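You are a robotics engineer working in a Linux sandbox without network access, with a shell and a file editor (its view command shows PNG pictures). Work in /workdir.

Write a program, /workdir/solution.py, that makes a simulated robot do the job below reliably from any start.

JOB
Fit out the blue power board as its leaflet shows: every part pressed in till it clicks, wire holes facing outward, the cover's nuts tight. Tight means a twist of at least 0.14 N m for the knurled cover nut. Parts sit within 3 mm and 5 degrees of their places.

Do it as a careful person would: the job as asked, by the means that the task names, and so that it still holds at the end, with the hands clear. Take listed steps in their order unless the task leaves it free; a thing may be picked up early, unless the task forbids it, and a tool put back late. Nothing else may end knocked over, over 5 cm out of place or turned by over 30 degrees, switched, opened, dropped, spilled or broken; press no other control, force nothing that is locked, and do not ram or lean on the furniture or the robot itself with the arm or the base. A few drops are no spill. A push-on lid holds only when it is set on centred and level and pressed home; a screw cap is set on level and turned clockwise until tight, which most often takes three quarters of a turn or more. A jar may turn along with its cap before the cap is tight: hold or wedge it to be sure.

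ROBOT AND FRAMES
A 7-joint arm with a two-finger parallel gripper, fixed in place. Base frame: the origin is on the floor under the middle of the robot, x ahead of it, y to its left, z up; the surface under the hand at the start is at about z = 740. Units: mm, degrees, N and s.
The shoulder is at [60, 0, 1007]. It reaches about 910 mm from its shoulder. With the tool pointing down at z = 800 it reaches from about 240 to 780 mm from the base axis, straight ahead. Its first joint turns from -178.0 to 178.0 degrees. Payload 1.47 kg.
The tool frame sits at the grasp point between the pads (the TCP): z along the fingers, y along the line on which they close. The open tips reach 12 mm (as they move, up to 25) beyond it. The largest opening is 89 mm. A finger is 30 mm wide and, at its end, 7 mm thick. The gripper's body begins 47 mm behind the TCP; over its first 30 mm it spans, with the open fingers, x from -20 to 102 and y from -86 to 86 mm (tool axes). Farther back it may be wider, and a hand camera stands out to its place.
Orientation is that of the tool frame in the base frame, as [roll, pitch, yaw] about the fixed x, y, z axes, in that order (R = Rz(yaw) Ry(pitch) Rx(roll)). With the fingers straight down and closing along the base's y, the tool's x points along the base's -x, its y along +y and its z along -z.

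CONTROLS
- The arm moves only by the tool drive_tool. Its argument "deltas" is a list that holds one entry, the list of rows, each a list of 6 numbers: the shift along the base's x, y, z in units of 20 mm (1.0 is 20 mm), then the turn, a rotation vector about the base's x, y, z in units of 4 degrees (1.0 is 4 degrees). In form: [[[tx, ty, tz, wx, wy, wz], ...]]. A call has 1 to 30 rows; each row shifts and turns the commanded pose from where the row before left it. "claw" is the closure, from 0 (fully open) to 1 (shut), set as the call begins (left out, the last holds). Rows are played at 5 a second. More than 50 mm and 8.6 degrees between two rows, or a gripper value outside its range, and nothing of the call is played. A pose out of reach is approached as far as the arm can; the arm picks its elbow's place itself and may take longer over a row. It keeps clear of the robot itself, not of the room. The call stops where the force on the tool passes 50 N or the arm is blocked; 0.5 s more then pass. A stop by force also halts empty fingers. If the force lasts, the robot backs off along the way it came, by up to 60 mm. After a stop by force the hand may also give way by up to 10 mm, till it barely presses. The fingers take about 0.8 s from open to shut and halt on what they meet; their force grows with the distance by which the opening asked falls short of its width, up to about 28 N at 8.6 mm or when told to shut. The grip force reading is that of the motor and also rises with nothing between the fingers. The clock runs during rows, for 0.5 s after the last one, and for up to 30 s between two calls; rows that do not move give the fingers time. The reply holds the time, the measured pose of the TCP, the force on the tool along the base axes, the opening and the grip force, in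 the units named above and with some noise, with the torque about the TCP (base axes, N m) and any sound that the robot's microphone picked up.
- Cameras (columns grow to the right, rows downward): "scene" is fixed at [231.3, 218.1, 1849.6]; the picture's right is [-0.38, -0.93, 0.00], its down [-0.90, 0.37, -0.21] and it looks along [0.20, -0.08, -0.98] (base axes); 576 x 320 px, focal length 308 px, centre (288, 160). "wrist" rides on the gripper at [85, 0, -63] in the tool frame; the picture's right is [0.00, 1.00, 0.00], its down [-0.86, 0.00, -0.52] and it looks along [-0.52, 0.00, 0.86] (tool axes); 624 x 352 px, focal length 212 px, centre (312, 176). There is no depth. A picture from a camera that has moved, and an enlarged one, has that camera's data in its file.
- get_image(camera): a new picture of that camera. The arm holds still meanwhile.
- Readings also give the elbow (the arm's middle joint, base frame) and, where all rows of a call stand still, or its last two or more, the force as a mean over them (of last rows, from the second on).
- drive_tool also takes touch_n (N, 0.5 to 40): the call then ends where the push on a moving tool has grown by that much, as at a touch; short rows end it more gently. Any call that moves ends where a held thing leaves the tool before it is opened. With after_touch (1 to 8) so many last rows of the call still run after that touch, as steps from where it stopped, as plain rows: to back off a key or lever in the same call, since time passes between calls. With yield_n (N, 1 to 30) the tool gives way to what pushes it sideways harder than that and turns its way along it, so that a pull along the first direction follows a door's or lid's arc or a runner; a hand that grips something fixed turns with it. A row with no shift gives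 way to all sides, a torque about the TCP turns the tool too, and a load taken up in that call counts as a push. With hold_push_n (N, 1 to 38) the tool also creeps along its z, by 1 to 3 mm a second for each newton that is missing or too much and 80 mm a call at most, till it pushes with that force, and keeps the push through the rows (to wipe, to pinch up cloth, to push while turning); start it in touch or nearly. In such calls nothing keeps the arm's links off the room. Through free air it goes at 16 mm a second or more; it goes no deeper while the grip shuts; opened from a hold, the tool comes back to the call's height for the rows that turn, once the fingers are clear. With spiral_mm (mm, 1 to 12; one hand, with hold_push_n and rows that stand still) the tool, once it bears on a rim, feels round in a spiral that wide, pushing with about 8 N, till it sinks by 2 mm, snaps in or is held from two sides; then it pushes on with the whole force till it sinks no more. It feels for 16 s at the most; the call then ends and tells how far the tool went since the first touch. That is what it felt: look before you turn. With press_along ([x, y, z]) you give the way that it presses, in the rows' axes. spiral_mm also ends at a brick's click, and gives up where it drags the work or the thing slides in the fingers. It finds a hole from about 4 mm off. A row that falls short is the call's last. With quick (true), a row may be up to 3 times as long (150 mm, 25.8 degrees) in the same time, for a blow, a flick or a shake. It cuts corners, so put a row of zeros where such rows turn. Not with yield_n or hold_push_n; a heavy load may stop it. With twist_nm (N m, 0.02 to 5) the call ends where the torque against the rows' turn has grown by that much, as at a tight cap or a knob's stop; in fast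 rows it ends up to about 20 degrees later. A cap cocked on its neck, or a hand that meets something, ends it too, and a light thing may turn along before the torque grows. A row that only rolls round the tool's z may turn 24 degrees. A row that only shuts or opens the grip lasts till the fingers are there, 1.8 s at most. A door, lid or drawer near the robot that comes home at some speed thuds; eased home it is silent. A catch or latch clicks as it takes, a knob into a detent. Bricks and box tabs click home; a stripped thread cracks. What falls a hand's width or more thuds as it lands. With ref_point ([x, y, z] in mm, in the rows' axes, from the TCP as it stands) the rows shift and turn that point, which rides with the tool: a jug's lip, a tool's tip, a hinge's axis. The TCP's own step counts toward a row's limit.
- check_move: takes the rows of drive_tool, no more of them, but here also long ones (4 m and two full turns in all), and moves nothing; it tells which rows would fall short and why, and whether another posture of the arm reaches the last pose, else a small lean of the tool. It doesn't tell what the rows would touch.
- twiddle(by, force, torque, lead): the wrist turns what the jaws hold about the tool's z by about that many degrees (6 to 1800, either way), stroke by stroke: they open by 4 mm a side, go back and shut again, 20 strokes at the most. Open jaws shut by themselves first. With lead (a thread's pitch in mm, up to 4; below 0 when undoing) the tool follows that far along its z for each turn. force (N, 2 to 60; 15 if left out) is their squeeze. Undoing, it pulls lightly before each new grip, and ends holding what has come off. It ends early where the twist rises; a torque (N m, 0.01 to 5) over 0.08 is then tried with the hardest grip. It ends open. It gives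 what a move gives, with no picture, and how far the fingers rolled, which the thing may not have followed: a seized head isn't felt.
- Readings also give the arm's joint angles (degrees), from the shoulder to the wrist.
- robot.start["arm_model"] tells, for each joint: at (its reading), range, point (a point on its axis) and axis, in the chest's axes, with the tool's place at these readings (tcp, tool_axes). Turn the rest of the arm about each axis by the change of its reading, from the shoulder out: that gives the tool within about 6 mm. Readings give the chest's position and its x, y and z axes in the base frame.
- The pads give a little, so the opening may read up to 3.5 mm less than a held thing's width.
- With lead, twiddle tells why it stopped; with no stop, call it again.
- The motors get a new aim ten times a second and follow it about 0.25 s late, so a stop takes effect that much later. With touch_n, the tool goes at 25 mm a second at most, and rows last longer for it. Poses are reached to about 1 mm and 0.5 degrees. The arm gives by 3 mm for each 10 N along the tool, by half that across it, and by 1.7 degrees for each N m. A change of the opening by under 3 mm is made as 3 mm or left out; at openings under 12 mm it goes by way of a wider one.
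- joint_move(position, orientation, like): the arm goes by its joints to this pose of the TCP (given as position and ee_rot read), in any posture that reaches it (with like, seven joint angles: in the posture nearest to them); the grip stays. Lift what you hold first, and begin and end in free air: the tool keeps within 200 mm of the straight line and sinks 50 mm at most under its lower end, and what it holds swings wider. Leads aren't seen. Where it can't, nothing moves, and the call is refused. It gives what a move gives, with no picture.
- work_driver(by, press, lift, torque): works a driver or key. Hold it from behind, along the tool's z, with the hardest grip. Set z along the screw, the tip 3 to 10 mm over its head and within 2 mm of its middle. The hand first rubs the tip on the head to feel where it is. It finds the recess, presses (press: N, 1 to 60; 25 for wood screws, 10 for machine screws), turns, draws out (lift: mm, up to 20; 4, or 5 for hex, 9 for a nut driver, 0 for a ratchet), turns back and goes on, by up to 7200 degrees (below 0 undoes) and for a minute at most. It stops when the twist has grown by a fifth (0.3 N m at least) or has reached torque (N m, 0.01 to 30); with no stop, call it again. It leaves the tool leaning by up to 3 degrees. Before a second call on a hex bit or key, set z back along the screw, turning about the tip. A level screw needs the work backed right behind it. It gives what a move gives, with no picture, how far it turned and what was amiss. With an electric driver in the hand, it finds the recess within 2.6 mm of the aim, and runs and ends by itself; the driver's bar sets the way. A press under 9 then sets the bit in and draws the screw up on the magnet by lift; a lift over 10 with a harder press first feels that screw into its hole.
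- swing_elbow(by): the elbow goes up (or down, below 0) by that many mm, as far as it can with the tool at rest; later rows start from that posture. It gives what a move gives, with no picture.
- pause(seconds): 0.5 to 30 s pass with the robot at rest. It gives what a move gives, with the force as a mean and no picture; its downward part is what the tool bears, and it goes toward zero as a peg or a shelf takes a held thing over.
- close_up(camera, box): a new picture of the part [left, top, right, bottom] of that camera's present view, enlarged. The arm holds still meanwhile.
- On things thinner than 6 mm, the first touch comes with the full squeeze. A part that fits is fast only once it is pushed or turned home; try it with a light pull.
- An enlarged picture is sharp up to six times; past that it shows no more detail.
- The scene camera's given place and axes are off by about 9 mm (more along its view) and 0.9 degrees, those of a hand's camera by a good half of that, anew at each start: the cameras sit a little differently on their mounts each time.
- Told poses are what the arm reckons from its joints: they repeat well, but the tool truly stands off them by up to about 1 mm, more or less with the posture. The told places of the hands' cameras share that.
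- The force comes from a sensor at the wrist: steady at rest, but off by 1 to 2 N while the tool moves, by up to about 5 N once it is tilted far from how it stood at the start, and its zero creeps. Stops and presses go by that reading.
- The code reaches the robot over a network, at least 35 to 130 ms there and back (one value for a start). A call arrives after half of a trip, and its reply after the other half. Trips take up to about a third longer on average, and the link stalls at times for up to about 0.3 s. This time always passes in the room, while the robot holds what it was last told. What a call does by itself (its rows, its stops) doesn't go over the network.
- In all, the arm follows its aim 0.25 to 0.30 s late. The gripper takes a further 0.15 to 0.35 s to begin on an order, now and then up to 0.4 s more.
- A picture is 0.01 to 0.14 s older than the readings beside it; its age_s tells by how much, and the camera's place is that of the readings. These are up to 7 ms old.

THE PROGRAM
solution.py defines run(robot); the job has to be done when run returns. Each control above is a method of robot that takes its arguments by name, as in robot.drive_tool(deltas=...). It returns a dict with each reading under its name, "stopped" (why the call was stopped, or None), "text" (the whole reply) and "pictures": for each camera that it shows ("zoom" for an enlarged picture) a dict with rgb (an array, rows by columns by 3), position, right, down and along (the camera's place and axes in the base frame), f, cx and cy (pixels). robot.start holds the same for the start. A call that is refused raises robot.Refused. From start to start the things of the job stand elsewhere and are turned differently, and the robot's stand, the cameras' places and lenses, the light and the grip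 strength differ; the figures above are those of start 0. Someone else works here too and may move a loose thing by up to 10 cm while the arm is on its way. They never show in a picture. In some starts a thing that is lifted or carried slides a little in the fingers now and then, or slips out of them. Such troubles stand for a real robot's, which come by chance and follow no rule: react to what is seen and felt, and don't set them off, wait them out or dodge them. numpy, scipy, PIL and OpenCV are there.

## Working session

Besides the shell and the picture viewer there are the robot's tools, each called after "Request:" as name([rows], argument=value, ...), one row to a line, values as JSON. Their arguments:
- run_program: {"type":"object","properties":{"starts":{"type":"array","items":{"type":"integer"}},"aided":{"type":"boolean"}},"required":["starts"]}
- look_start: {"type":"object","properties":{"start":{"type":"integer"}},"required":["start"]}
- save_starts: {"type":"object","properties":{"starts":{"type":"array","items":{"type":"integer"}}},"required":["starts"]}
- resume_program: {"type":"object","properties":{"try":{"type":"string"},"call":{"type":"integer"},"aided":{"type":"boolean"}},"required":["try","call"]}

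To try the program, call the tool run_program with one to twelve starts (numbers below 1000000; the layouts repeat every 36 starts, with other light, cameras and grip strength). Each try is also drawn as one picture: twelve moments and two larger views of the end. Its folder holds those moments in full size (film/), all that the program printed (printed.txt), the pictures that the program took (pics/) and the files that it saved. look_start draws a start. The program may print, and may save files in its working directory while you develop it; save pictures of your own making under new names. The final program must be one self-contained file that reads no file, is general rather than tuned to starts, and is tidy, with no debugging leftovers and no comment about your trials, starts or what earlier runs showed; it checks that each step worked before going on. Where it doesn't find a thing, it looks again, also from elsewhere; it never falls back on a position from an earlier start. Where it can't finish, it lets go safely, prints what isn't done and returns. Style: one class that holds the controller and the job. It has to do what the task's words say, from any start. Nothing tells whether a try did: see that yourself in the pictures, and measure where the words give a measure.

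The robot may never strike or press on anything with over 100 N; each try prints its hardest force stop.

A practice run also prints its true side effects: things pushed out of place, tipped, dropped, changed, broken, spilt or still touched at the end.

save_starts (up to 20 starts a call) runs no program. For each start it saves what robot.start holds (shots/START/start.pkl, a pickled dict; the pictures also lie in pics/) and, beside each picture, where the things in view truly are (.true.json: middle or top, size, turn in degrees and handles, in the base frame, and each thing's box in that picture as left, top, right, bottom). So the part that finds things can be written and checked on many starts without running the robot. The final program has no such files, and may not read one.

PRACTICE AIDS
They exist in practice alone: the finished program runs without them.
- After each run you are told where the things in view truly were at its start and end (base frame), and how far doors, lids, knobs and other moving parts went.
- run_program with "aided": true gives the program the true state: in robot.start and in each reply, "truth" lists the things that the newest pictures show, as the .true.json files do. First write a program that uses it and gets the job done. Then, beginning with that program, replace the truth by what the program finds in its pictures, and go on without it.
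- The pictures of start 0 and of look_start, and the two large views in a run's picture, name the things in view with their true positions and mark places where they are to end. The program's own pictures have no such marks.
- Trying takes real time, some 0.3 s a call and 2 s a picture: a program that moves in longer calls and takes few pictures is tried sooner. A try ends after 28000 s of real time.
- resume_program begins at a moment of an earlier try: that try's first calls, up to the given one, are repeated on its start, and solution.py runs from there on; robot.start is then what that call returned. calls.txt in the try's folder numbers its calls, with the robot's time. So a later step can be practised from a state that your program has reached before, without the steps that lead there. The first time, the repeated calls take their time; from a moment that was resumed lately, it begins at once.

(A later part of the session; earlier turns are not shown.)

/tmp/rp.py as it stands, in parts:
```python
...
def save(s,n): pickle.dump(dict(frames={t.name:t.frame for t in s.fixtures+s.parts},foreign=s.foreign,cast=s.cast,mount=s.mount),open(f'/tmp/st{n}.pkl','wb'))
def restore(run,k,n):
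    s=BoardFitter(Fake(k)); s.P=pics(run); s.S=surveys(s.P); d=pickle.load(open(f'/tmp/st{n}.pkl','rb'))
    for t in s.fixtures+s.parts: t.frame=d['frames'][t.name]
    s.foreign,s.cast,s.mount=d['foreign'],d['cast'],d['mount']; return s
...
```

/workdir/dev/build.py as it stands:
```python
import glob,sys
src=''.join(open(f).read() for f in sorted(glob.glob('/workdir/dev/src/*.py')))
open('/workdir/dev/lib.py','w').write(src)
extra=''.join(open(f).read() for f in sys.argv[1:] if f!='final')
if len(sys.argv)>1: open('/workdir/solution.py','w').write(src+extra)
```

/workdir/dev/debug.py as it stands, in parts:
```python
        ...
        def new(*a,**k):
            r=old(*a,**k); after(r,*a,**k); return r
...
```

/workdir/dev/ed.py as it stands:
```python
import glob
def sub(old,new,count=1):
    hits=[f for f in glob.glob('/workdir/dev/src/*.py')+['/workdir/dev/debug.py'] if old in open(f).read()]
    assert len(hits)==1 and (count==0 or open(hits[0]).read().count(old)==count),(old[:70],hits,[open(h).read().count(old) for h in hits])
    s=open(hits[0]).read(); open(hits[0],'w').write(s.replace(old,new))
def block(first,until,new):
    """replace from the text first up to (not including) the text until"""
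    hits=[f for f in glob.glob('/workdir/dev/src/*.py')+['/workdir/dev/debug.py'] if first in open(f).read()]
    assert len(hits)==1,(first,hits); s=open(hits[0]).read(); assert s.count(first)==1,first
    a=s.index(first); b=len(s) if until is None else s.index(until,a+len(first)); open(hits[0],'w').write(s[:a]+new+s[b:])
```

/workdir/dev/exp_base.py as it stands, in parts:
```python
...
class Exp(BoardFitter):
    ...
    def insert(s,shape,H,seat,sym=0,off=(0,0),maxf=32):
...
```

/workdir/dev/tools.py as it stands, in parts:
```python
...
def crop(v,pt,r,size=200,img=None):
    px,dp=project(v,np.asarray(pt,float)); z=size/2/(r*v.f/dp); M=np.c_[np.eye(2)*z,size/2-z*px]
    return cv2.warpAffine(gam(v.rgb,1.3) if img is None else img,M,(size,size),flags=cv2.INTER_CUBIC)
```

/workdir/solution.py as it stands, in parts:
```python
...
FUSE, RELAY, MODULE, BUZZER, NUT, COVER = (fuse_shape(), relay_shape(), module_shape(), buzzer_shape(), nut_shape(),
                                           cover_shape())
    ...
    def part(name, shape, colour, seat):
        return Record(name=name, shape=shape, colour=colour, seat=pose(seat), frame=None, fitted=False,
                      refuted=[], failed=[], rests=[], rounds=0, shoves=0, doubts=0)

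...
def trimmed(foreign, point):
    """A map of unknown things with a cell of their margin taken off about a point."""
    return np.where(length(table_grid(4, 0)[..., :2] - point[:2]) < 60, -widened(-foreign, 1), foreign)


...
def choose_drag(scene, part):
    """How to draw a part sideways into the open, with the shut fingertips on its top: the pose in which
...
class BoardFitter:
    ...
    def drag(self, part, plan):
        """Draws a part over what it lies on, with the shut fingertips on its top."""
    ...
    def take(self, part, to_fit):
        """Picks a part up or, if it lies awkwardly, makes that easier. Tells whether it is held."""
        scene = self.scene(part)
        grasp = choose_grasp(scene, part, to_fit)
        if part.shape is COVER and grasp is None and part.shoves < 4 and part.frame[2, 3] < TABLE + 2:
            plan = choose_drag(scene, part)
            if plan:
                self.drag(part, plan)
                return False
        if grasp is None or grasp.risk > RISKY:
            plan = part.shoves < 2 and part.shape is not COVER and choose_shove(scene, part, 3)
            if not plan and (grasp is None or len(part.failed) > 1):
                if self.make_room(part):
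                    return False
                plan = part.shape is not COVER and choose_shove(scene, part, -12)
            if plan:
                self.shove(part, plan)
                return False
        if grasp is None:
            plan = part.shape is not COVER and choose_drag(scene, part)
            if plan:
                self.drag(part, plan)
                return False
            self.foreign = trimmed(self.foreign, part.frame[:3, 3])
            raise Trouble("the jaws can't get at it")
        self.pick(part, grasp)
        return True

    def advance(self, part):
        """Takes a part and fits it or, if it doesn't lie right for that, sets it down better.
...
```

Request:
run_program(starts=[213,200,196,191], aided=true)

```text
start 213: the program crashed; ended at 1295 s after 818 calls; force stops 0; side effects: none; picture: runs/037_start213/film.png
truly, at the start (base frame, mm): blue power board middle [423.0, 53.0, 765.0], turned -178.0 degrees; clear fuse cover middle [628.0, -13.0, 747.0], turned 68.0 degrees; black relay middle [734.0, 85.0, 754.0], turned -92.0 degrees; grey relay middle [488.0, 194.0, 765.0], turned -15.0 degrees; yellow relay middle [654.0, 366.0, 754.0], turned -103.0 degrees; teal relay middle [361.0, 193.0, 754.0], turned -167.0 degrees; purple blade fuse middle [511.0, -83.0, 742.0], turned -10.0 degrees; orange blade fuse middle [682.0, -369.0, 742.0], turned -4.0 degrees; brown blade fuse middle [679.0, -226.0, 748.0], turned -97.0 degrees; red blade fuse middle [416.0, -100.0, 742.0], turned -74.0 degrees; blue blade fuse middle [521.0, -262.0, 748.0], turned -97.0 degrees; yellow blade fuse middle [740.0, -218.0, 742.0], turned -33.0 degrees; finned converter module middle [527.0, 346.0, 754.0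], turned 114.0 degrees; round alarm buzzer middle [734.0, -94.0, 751.0], turned -60.0 degrees; six pole terminal middle [423.0, -198.0, 747.0], turned -171.0 degrees; two pole terminal middle [729.0, -39.0, 747.0], turned 100.0 degrees
truly, at the end (base frame, mm): blue power board middle [423.0, 52.0, 765.0], turned -178.0 degrees; clear fuse cover middle [448.0, 53.0, 769.0], turned -178.0 degrees; black relay middle [734.0, 85.0, 754.0], turned -92.0 degrees; grey relay middle [488.0, 194.0, 765.0], turned -15.0 degrees; teal relay middle [361.0, 193.0, 754.0], turned -167.0 degrees; purple blade fuse middle [509.0, 55.0, 761.0], turned 2.0 degrees; orange blade fuse middle [485.0, 55.0, 761.0], turned 2.0 degrees; brown blade fuse middle [461.0, 54.0, 762.0], turned 2.0 degrees; finned converter module middle [527.0, 346.0, 754.0], turned 114.0 degrees; round alarm buzzer middle [734.0, -94.0, 751.0], turned -60.0 degrees; six pole terminal middle [423.0, -198.0, 747.0], turned -171.0 degrees; two pole terminal middle [729.0, -39.0, 747.0], turned 100.0 degrees; four pole terminal middle [741.0, -360.0, 747.0], turned -142.0 degrees; three pole terminal middle [737.0, 24.0, 747.0], turned -81.0 degrees; five pole terminal middle [685.0, -301.0, 753.0], turned 93.0 degrees; knurled cover nut middle [536.0, 56.0, 783.0], turned 41.0 degrees
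228 yellow fuse True rounds 2 wall 1190
491 blue fuse True rounds 6 wall 948
647 red fuse True rounds 3 wall 749
746 brown fuse True rounds 2 wall 632
915 orange fuse True rounds 3 wall 472
984 purple fuse True rounds 1 wall 381
1049 cover True rounds 1 wall 312
cut at 1295.4 fitted: ['purple fuse', 'orange fuse', 'brown fuse', 'red fuse', 'blue fuse', 'yellow fuse', 'cover']
Traceback (most recent call last):
  File "solution.py", line 2747, in run
    BoardFitter(robot).fit_out()
    ~~~~~~~~~~~~~~~~~~~~~~~~~~^^
  File "solution.py", line 2739, in fit_out
    if self.board.frame is None or not self.do_step(parts):
                                       ~~~~~~~~~~~~^^^^^^^
  File "solution.py", line 2727, in do_step
    self.fit(part)
    ~~~~~~~~^^^^^^
  File "solution.py", line 2760, in _timed
    _fit(self, part)
    ~~~~^^^^^^^^^^^^
  File "solution.py", line 2716, in fit
    if self.advance(part):
       ~~~~~~~~~~~~^^^^^^
  File "solution.py", line 2695, in advance
    (self.put_on_cover if part.shape is COVER else self.screw_on)(part, seat)
    ~~~~~~~~~~~~~~~~~~~~~~~~~~~~~~~~~~~~~~~~~~~~~~~~~~~~~~~~~~~~~^^^^^^^^^^^^
  File "solution.py", line 2591, in screw_on
    self.tighten(part, seat)
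    ~~~~~~~~~~~~^^^^^^^^^^^^
  File "solution.py", line 2599, in tighten
    stopped = self.note(self.robot.twiddle(by=1440, force=15, torque=TIGHT, lead=0.8))["stopped"]
              ~~~~~~~~~^^^^^^^^^^^^^^^^^^^^^^^^^^^^^^^^^^^^^^^^^^^^^^^^^^^^^^^^^^^^^^^
  File "solution.py", line 2755, in _cut
    raise KeyError("partial check cut off")
KeyError: 'partial check cut off'

start 200: the program crashed; ended at 1301 s after 888 calls; force stops 0; side effects: none; picture: runs/037_start200/film.png
truly, at the start (base frame, mm): blue power board middle [545.0, 1.0, 765.0], turned -91.0 degrees; clear fuse cover middle [373.0, 40.0, 747.0], turned 74.0 degrees; black relay middle [502.0, 265.0, 765.0], turned -76.0 degrees; grey relay middle [719.0, 54.0, 754.0], turned -12.0 degrees; yellow relay middle [719.0, 306.0, 754.0], turned 2.0 degrees; teal relay middle [662.0, 68.0, 754.0], turned -98.0 degrees; purple blade fuse middle [362.0, -83.0, 742.0], turned 61.0 degrees; orange blade fuse middle [694.0, -195.0, 747.0], turned -6.0 degrees; brown blade fuse middle [561.0, -181.0, 748.0], turned 73.0 degrees; red blade fuse middle [419.0, -133.0, 742.0], turned 40.0 degrees; blue blade fuse middle [648.0, -197.0, 748.0], turned 157.0 degrees; yellow blade fuse middle [552.0, -234.0, 748.0], turned 71.0 degrees; finned converter module middle [352.0, 250.0, 754.0], turned -47.0 degrees; round alarm buzzer middle [404.0, 326.0, 751.0], turned 137.0 degrees; six pole terminal middle [760.0, -309.0, 747.0], turned -121.0 degrees; two pole terminal middle [445.0, -238.0, 747.0], turned -141.0 degrees
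truly, at the end (base frame, mm): blue power board middle [545.0, 1.0, 765.0], turned -91.0 degrees; clear fuse cover middle [373.0, 40.0, 747.0], turned 74.0 degrees; black relay middle [502.0, 265.0, 765.0], turned -76.0 degrees; grey relay middle [719.0, 54.0, 754.0], turned -12.0 degrees; yellow relay middle [719.0, 306.0, 754.0], turned 2.0 degrees; teal relay middle [662.0, 68.0, 754.0], turned -98.0 degrees; purple blade fuse middle [547.0, 87.0, 761.0], turned 89.0 degrees; orange blade fuse middle [546.0, 63.0, 761.0], turned -91.0 degrees; brown blade fuse middle [546.0, 39.0, 762.0], turned -91.0 degrees; red blade fuse middle [545.0, 15.0, 761.0], turned -91.0 degrees; blue blade fuse middle [565.0, 6.0, 751.0], turned -1.0 degrees; yellow blade fuse middle [553.0, -234.0, 748.0], turned 71.0 degrees; finned converter module middle [352.0, 250.0, 754.0], turned -47.0 degrees; round alarm buzzer middle [404.0, 326.0, 751.0], turned 137.0 degrees; six pole terminal middle [760.0, -309.0, 747.0], turned -121.0 degrees; two pole terminal middle [445.0, -238.0, 747.0], turned -141.0 degrees
185 purple fuse True rounds 1 wall 1230
459 orange fuse True rounds 5 wall 972
624 brown fuse True rounds 3 wall 762
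732 red fuse True rounds 2 wall 630
blue fuse: it slipped out of the fingers
blue fuse: it isn't where it was seen
blue fuse: it isn't where it was seen
blue fuse: it isn't to be seen
cut at 1300.5 fitted: ['purple fuse', 'orange fuse', 'brown fuse', 'red fuse']
Traceback (most recent call last):
  File "solution.py", line 2747, in run
    BoardFitter(robot).fit_out()
    ~~~~~~~~~~~~~~~~~~~~~~~~~~^^
  File "solution.py", line 2739, in fit_out
    if self.board.frame is None or not self.do_step(parts):
                                       ~~~~~~~~~~~~^^^^^^^
  File "solution.py", line 2727, in do_step
    self.fit(part)
    ~~~~~~~~^^^^^^
  File "solution.py", line 2760, in _timed
    _fit(self, part)
    ~~~~^^^^^^^^^^^^
  File "solution.py", line 2716, in fit
    if self.advance(part):
       ~~~~~~~~~~~~^^^^^^
  File "solution.py", line 2676, in advance
    self.survey(aside)
    ~~~~~~~~~~~^^^^^^^
  File "solution.py", line 2227, in survey
    self.travel(viewing_pose(self.mount, eye, point, yaw))
    ~~~~~~~~~~~^^^^^^^^^^^^^^^^^^^^^^^^^^^^^^^^^^^^^^^^^^^
  File "solution.py", line 2165, in travel
    self.swing(outside if joints is route[-1] else forward(self.arm, joints[None])[0][0], joints)
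    ~~~~~~~~~~^^^^^^^^^^^^^^^^^^^^^^^^^^^^^^^^^^^^^^^^^^^^^^^^^^^^^^^^^^^^^^^^^^^^^^^^^^^^^^^^^^^
  File "solution.py", line 2125, in swing
    self.note(self.robot.joint_move(position=target[:3, 3].tolist(), orientation=angles.tolist(),
    ~~~~~~~~~^^^^^^^^^^^^^^^^^^^^^^^^^^^^^^^^^^^^^^^^^^^^^^^^^^^^^^^^^^^^^^^^^^^^^^^^^^^^^^^^^^^^
  File "solution.py", line 2755, in _cut
    raise KeyError("partial check cut off")
KeyError: 'partial check cut off'

start 196: the program crashed; ended at 1174 s after 757 calls; force stops 0; side effects: none; picture: runs/037_start196/film.png
truly, at the start (base frame, mm): blue power board middle [548.0, 88.0, 765.0], turned -90.0 degrees; clear fuse cover middle [720.0, 107.0, 747.0], turned 87.0 degrees; black relay middle [604.0, 340.0, 760.0], turned -23.0 degrees; grey relay middle [354.0, 248.0, 754.0], turned 87.0 degrees; yellow relay middle [390.0, 178.0, 754.0], turned 120.0 degrees; teal relay middle [676.0, 287.0, 760.0], turned 0.0 degrees; purple blade fuse middle [665.0, -7.0, 742.0], turned -86.0 degrees; brown blade fuse middle [566.0, -252.0, 742.0], turned 23.0 degrees; red blade fuse middle [356.0, -213.0, 742.0], turned -100.0 degrees; blue blade fuse middle [377.0, -283.0, 742.0], turned -131.0 degrees; yellow blade fuse middle [434.0, -56.0, 742.0], turned -77.0 degrees; finned converter module middle [603.0, 440.0, 754.0], turned -143.0 degrees; round alarm buzzer middle [455.0, 447.0, 751.0], turned 123.0 degrees; six pole terminal middle [408.0, 35.0, 747.0], turned 79.0 degrees; two pole terminal middle [406.0, 118.0, 747.0], turned -88.0 degrees; four pole terminal middle [653.0, -52.0, 751.0], turned -176.0 degrees
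truly, at the end (base frame, mm): blue power board middle [548.0, 88.0, 765.0], turned -90.0 degrees; clear fuse cover middle [548.0, 114.0, 769.0], turned 90.0 degrees; black relay middle [604.0, 340.0, 760.0], turned -23.0 degrees; grey relay middle [354.0, 248.0, 754.0], turned 87.0 degrees; yellow relay middle [390.0, 178.0, 754.0], turned 120.0 degrees; teal relay middle [676.0, 287.0, 760.0], turned 0.0 degrees; purple blade fuse middle [547.0, 174.0, 761.0], turned 90.0 degrees; orange blade fuse middle [548.0, 150.0, 761.0], turned -90.0 degrees; brown blade fuse middle [548.0, 126.0, 761.0], turned -90.0 degrees; red blade fuse middle [548.0, 102.0, 761.0], turned -90.0 degrees; blue blade fuse middle [548.0, 78.0, 761.0], turned -90.0 degrees; yellow blade fuse middle [548.0, 54.0, 761.0], turned -90.0 degrees; finned converter module middle [603.0, 440.0, 754.0], turned -143.0 degrees; round alarm buzzer middle [455.0, 447.0, 751.0], turned 123.0 degrees; six pole terminal middle [408.0, 35.0, 747.0], turned 79.0 degrees; two pole terminal middle [406.0, 118.0, 747.0], turned -88.0 degrees
190 purple fuse True rounds 1 wall 1223
354 orange fuse True rounds 3 wall 1055
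588 brown fuse True rounds 5 wall 799
691 red fuse True rounds 2 wall 657
794 blue fuse True rounds 2 wall 534
866 yellow fuse True rounds 1 wall 432
918 cover True rounds 1 wall 373
1172 left nut True rounds 1 wall 0
cut at 1174.2 fitted: ['purple fuse', 'orange fuse', 'brown fuse', 'red fuse', 'blue fuse', 'yellow fuse', 'cover', 'left nut']
Traceback (most recent call last):
  File "solution.py", line 2747, in run
    BoardFitter(robot).fit_out()
    ~~~~~~~~~~~~~~~~~~~~~~~~~~^^
  File "solution.py", line 2739, in fit_out
    if self.board.frame is None or not self.do_step(parts):
                                       ~~~~~~~~~~~~^^^^^^^
  File "solution.py", line 2727, in do_step
    self.fit(part)
    ~~~~~~~~^^^^^^
  File "solution.py", line 2760, in _timed
    _fit(self, part)
    ~~~~^^^^^^^^^^^^
  File "solution.py", line 2716, in fit
    if self.advance(part):
       ~~~~~~~~~~~~^^^^^^
  File "solution.py", line 2683, in advance
    self.inspect(part)
    ~~~~~~~~~~~~^^^^^^
  File "solution.py", line 2340, in inspect
    views = self.look_around(middle, shape.radius, shape.radius + 22, 185, part)
  File "solution.py", line 2200, in look_around
    self.set_jaws(WIDEST)
    ~~~~~~~~~~~~~^^^^^^^^
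  File "solution.py", line 2153, in set_jaws
    self.grip(opening)
    ~~~~~~~~~^^^^^^^^^
  File "solution.py", line 2085, in grip
    self.play(np.zeros((4, 6)), claw=float(np.clip(1 - opening / WIDEST, 0, 1)))
    ~~~~~~~~~^^^^^^^^^^^^^^^^^^^^^^^^^^^^^^^^^^^^^^^^^^^^^^^^^^^^^^^^^^^^^^^^^^^
  File "solution.py", line 2060, in play
    return self.note(self.robot.drive_tool(deltas=[rows.tolist()], **options))
           ~~~~~~~~~^^^^^^^^^^^^^^^^^^^^^^^^^^^^^^^^^^^^^^^^^^^^^^^^^^^^^^^^^^
  File "solution.py", line 2755, in _cut
    raise KeyError("partial check cut off")
KeyError: 'partial check cut off'

start 191: the program crashed; ended at 1335 s after 927 calls; force stops 0; side effects: none; picture: runs/037_start191/film.png
truly, at the start (base frame, mm): blue power board middle [546.0, -10.0, 765.0], turned -92.0 degrees; clear fuse cover middle [709.0, -44.0, 747.0], turned -94.0 degrees; black relay middle [723.0, 264.0, 754.0], turned 118.0 degrees; grey relay middle [725.0, 119.0, 754.0], turned 2.0 degrees; yellow relay middle [526.0, 292.0, 760.0], turned 82.0 degrees; teal relay middle [663.0, 352.0, 754.0], turned -42.0 degrees; purple blade fuse middle [672.0, -344.0, 748.0], turned -96.0 degrees; orange blade fuse middle [469.0, -267.0, 747.0], turned -163.0 degrees; brown blade fuse middle [410.0, -364.0, 742.0], turned -17.0 degrees; red blade fuse middle [395.0, -224.0, 742.0], turned -167.0 degrees; blue blade fuse middle [582.0, -183.0, 748.0], turned -8.0 degrees; yellow blade fuse middle [762.0, -253.0, 742.0], turned 84.0 degrees; finned converter module middle [396.0, 275.0, 754.0], turned -80.0 degrees; round alarm buzzer middle [519.0, 357.0, 751.0], turned 101.0 degrees; six pole terminal middle [651.0, -258.0, 753.0], turned -22.0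 degrees; two pole terminal middle [485.0, -365.0, 747.0], turned -57.0 degrees
truly, at the end (base frame, mm): blue power board middle [546.0, -11.0, 765.0], turned -92.0 degrees; clear fuse cover middle [547.0, 16.0, 769.0], turned -92.0 degrees; black relay middle [723.0, 264.0, 754.0], turned 118.0 degrees; grey relay middle [725.0, 119.0, 754.0], turned 2.0 degrees; yellow relay middle [526.0, 292.0, 760.0], turned 82.0 degrees; teal relay middle [663.0, 352.0, 754.0], turned -42.0 degrees; purple blade fuse middle [548.0, 75.0, 761.0], turned 88.0 degrees; orange blade fuse middle [548.0, 51.0, 761.0], turned -92.0 degrees; brown blade fuse middle [547.0, 27.0, 761.0], turned -92.0 degrees; red blade fuse middle [547.0, 3.0, 761.0], turned -92.0 degrees; blue blade fuse middle [546.0, -21.0, 761.0], turned -92.0 degrees; yellow blade fuse middle [545.0, -45.0, 761.0], turned -92.0 degrees; finned converter module middle [396.0, 275.0, 754.0], turned -80.0 degrees; round alarm buzzer middle [519.0, 357.0, 751.0], turned 101.0 degrees; six pole terminal middle [651.0, -258.0, 753.0], turned -22.0 degrees; two pole terminal middle [485.0, -365.0, 747.0], turned -57.0 degrees
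253 purple fuse True rounds 2 wall 1183
439 orange fuse True rounds 3 wall 997
658 brown fuse True rounds 3 wall 714
red fuse: it doesn't look as it did
858 red fuse True rounds 4 wall 518
1038 blue fuse True rounds 3 wall 311
1191 yellow fuse True rounds 2 wall 152
1253 cover True rounds 1 wall 89
cut at 1334.7 fitted: ['purple fuse', 'orange fuse', 'brown fuse', 'red fuse', 'blue fuse', 'yellow fuse', 'cover']
Traceback (most recent call last):
  File "solution.py", line 2747, in run
    BoardFitter(robot).fit_out()
    ~~~~~~~~~~~~~~~~~~~~~~~~~~^^
  File "solution.py", line 2739, in fit_out
    if self.board.frame is None or not self.do_step(parts):
                                       ~~~~~~~~~~~~^^^^^^^
  File "solution.py", line 2727, in do_step
    self.fit(part)
    ~~~~~~~~^^^^^^
  File "solution.py", line 2760, in _timed
    _fit(self, part)
    ~~~~^^^^^^^^^^^^
  File "solution.py", line 2716, in fit
    if self.advance(part):
       ~~~~~~~~~~~~^^^^^^
  File "solution.py", line 2695, in advance
    (self.put_on_cover if part.shape is COVER else self.screw_on)(part, seat)
    ~~~~~~~~~~~~~~~~~~~~~~~~~~~~~~~~~~~~~~~~~~~~~~~~~~~~~~~~~~~~~^^^^^^^^^^^^
  File "solution.py", line 2590, in screw_on
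    self.let_go(9)
    ~~~~~~~~~~~^^^
  File "solution.py", line 2091, in let_go
    self.grip(max(hold.width + play, 13))
    ~~~~~~~~~^^^^^^^^^^^^^^^^^^^^^^^^^^^^
  File "solution.py", line 2085, in grip
    self.play(np.zeros((4, 6)), claw=float(np.clip(1 - opening / WIDEST, 0, 1)))
    ~~~~~~~~~^^^^^^^^^^^^^^^^^^^^^^^^^^^^^^^^^^^^^^^^^^^^^^^^^^^^^^^^^^^^^^^^^^^
  File "solution.py", line 2060, in play
    return self.note(self.robot.drive_tool(deltas=[rows.tolist()], **options))
           ~~~~~~~~~^^^^^^^^^^^^^^^^^^^^^^^^^^^^^^^^^^^^^^^^^^^^^^^^^^^^^^^^^^
  File "solution.py", line 2755, in _cut
    raise KeyError("partial check cut off")
KeyError: 'partial check cut off'
```

```bash
cd /workdir/dev; python3 build.py final; cmp ../solution.py solution_035.py && echo restored
```

```text
restored
```

```bash
cd /workdir/dev; export OMP_NUM_THREADS=1 OPENBLAS_NUM_THREADS=1; python3 - <<'E'
from ed import *
sub('''            plan = part.shape is not COVER and choose_drag(scene, part)
            if plan:
                self.drag(part, plan)
                return False
            self.foreign = trimmed(self.foreign, part.frame[:3, 3])
''','''            self.foreign = trimmed(self.foreign, part.frame[:3, 3])
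            plan = part.shape is not COVER and choose_drag(scene, part)
            if plan:
                self.drag(part, plan)
                return False
''')
E
python3 build.py final; diff solution_035.py ../solution.py; awk 'length>120' ../solution.py; grep -n -i -E "truth|debug|pickle|imwrite|DEADLINE|_cut|import time" ../solution.py; tail -3 ../solution.py
cat > /tmp/c5.py <<'E'
import sys; sys.path.insert(0,'/tmp')
from l1 import *
s=restore('034_start213',213,213); p=part(s,'blue fuse'); p.shoves=2
s.drag=lambda part,plan: print('drag',plan.way)
print(s.take(p,True))
E
timeout 40 python3 /tmp/c5.py; cd ..; python3 -c "
import solution; print('import ok')
from PIL import Image
ims=[Image.open(f'runs/034_start{k}/film.png').crop((640,615,1280,985)) for k in (202,212,215,181,183,207)]
o=Image.new('RGB',(1920,740))
for i,m in enumerate(ims): o.paste(m,(640*(i%3),370*(i//3)))
o.save('/tmp/ends.png')"
```

```text
2661a2662
>             self.foreign = trimmed(self.foreign, part.frame[:3, 3])
2666d2666
<             self.foreign = trimmed(self.foreign, part.frame[:3, 3])

def run(robot):
    BoardFitter(robot).fit_out()
drag [ 8.49 -8.49  0.  ]
False
import ok
```

View /tmp/ends.png

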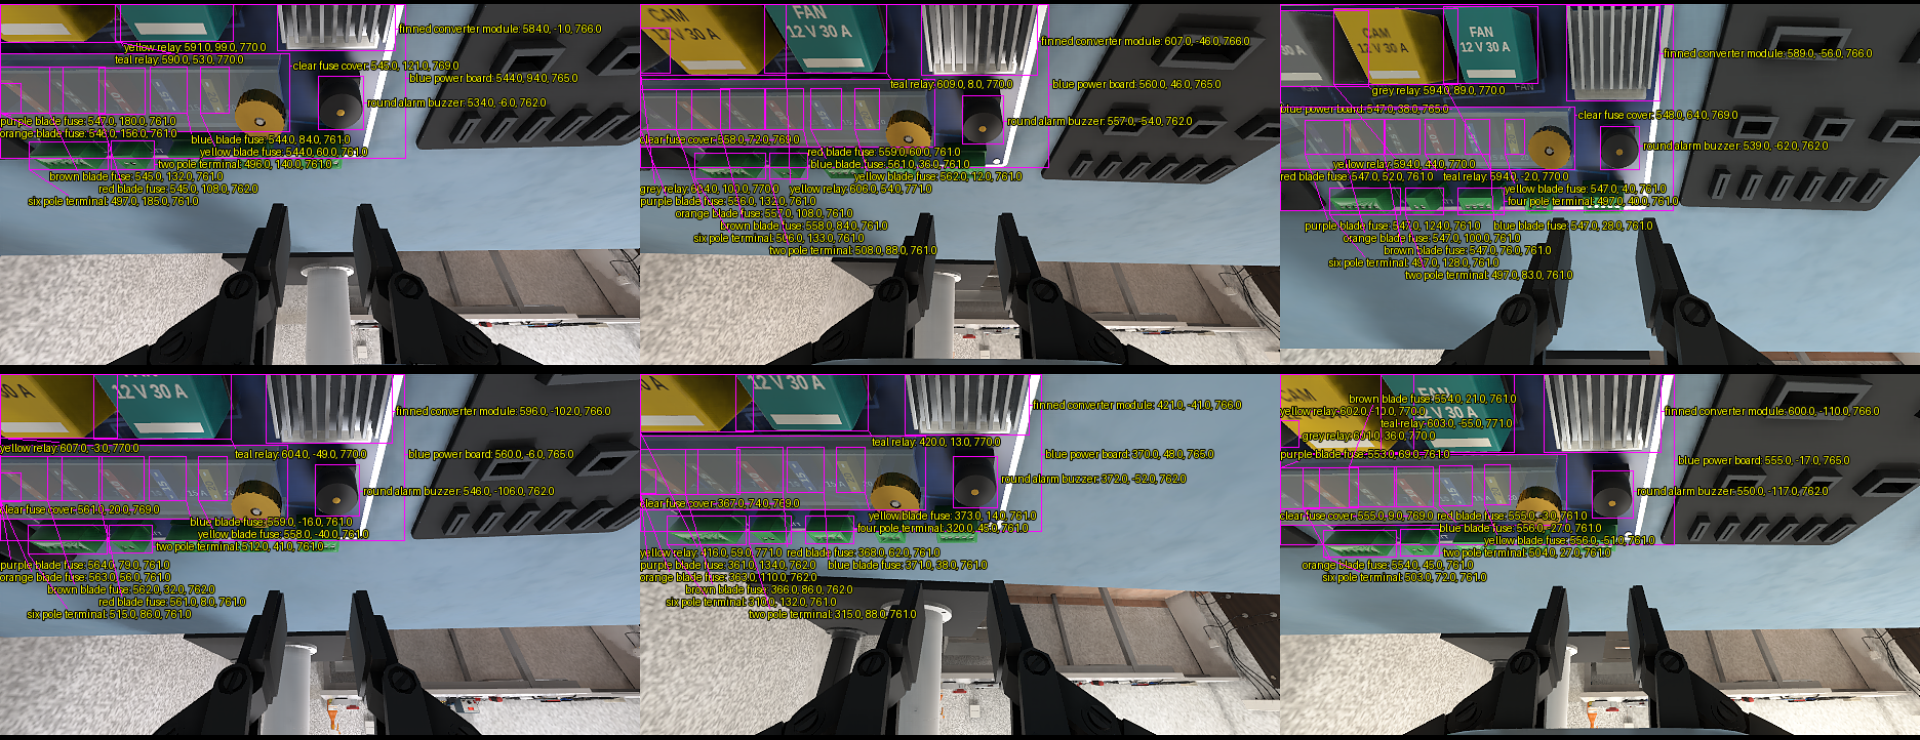

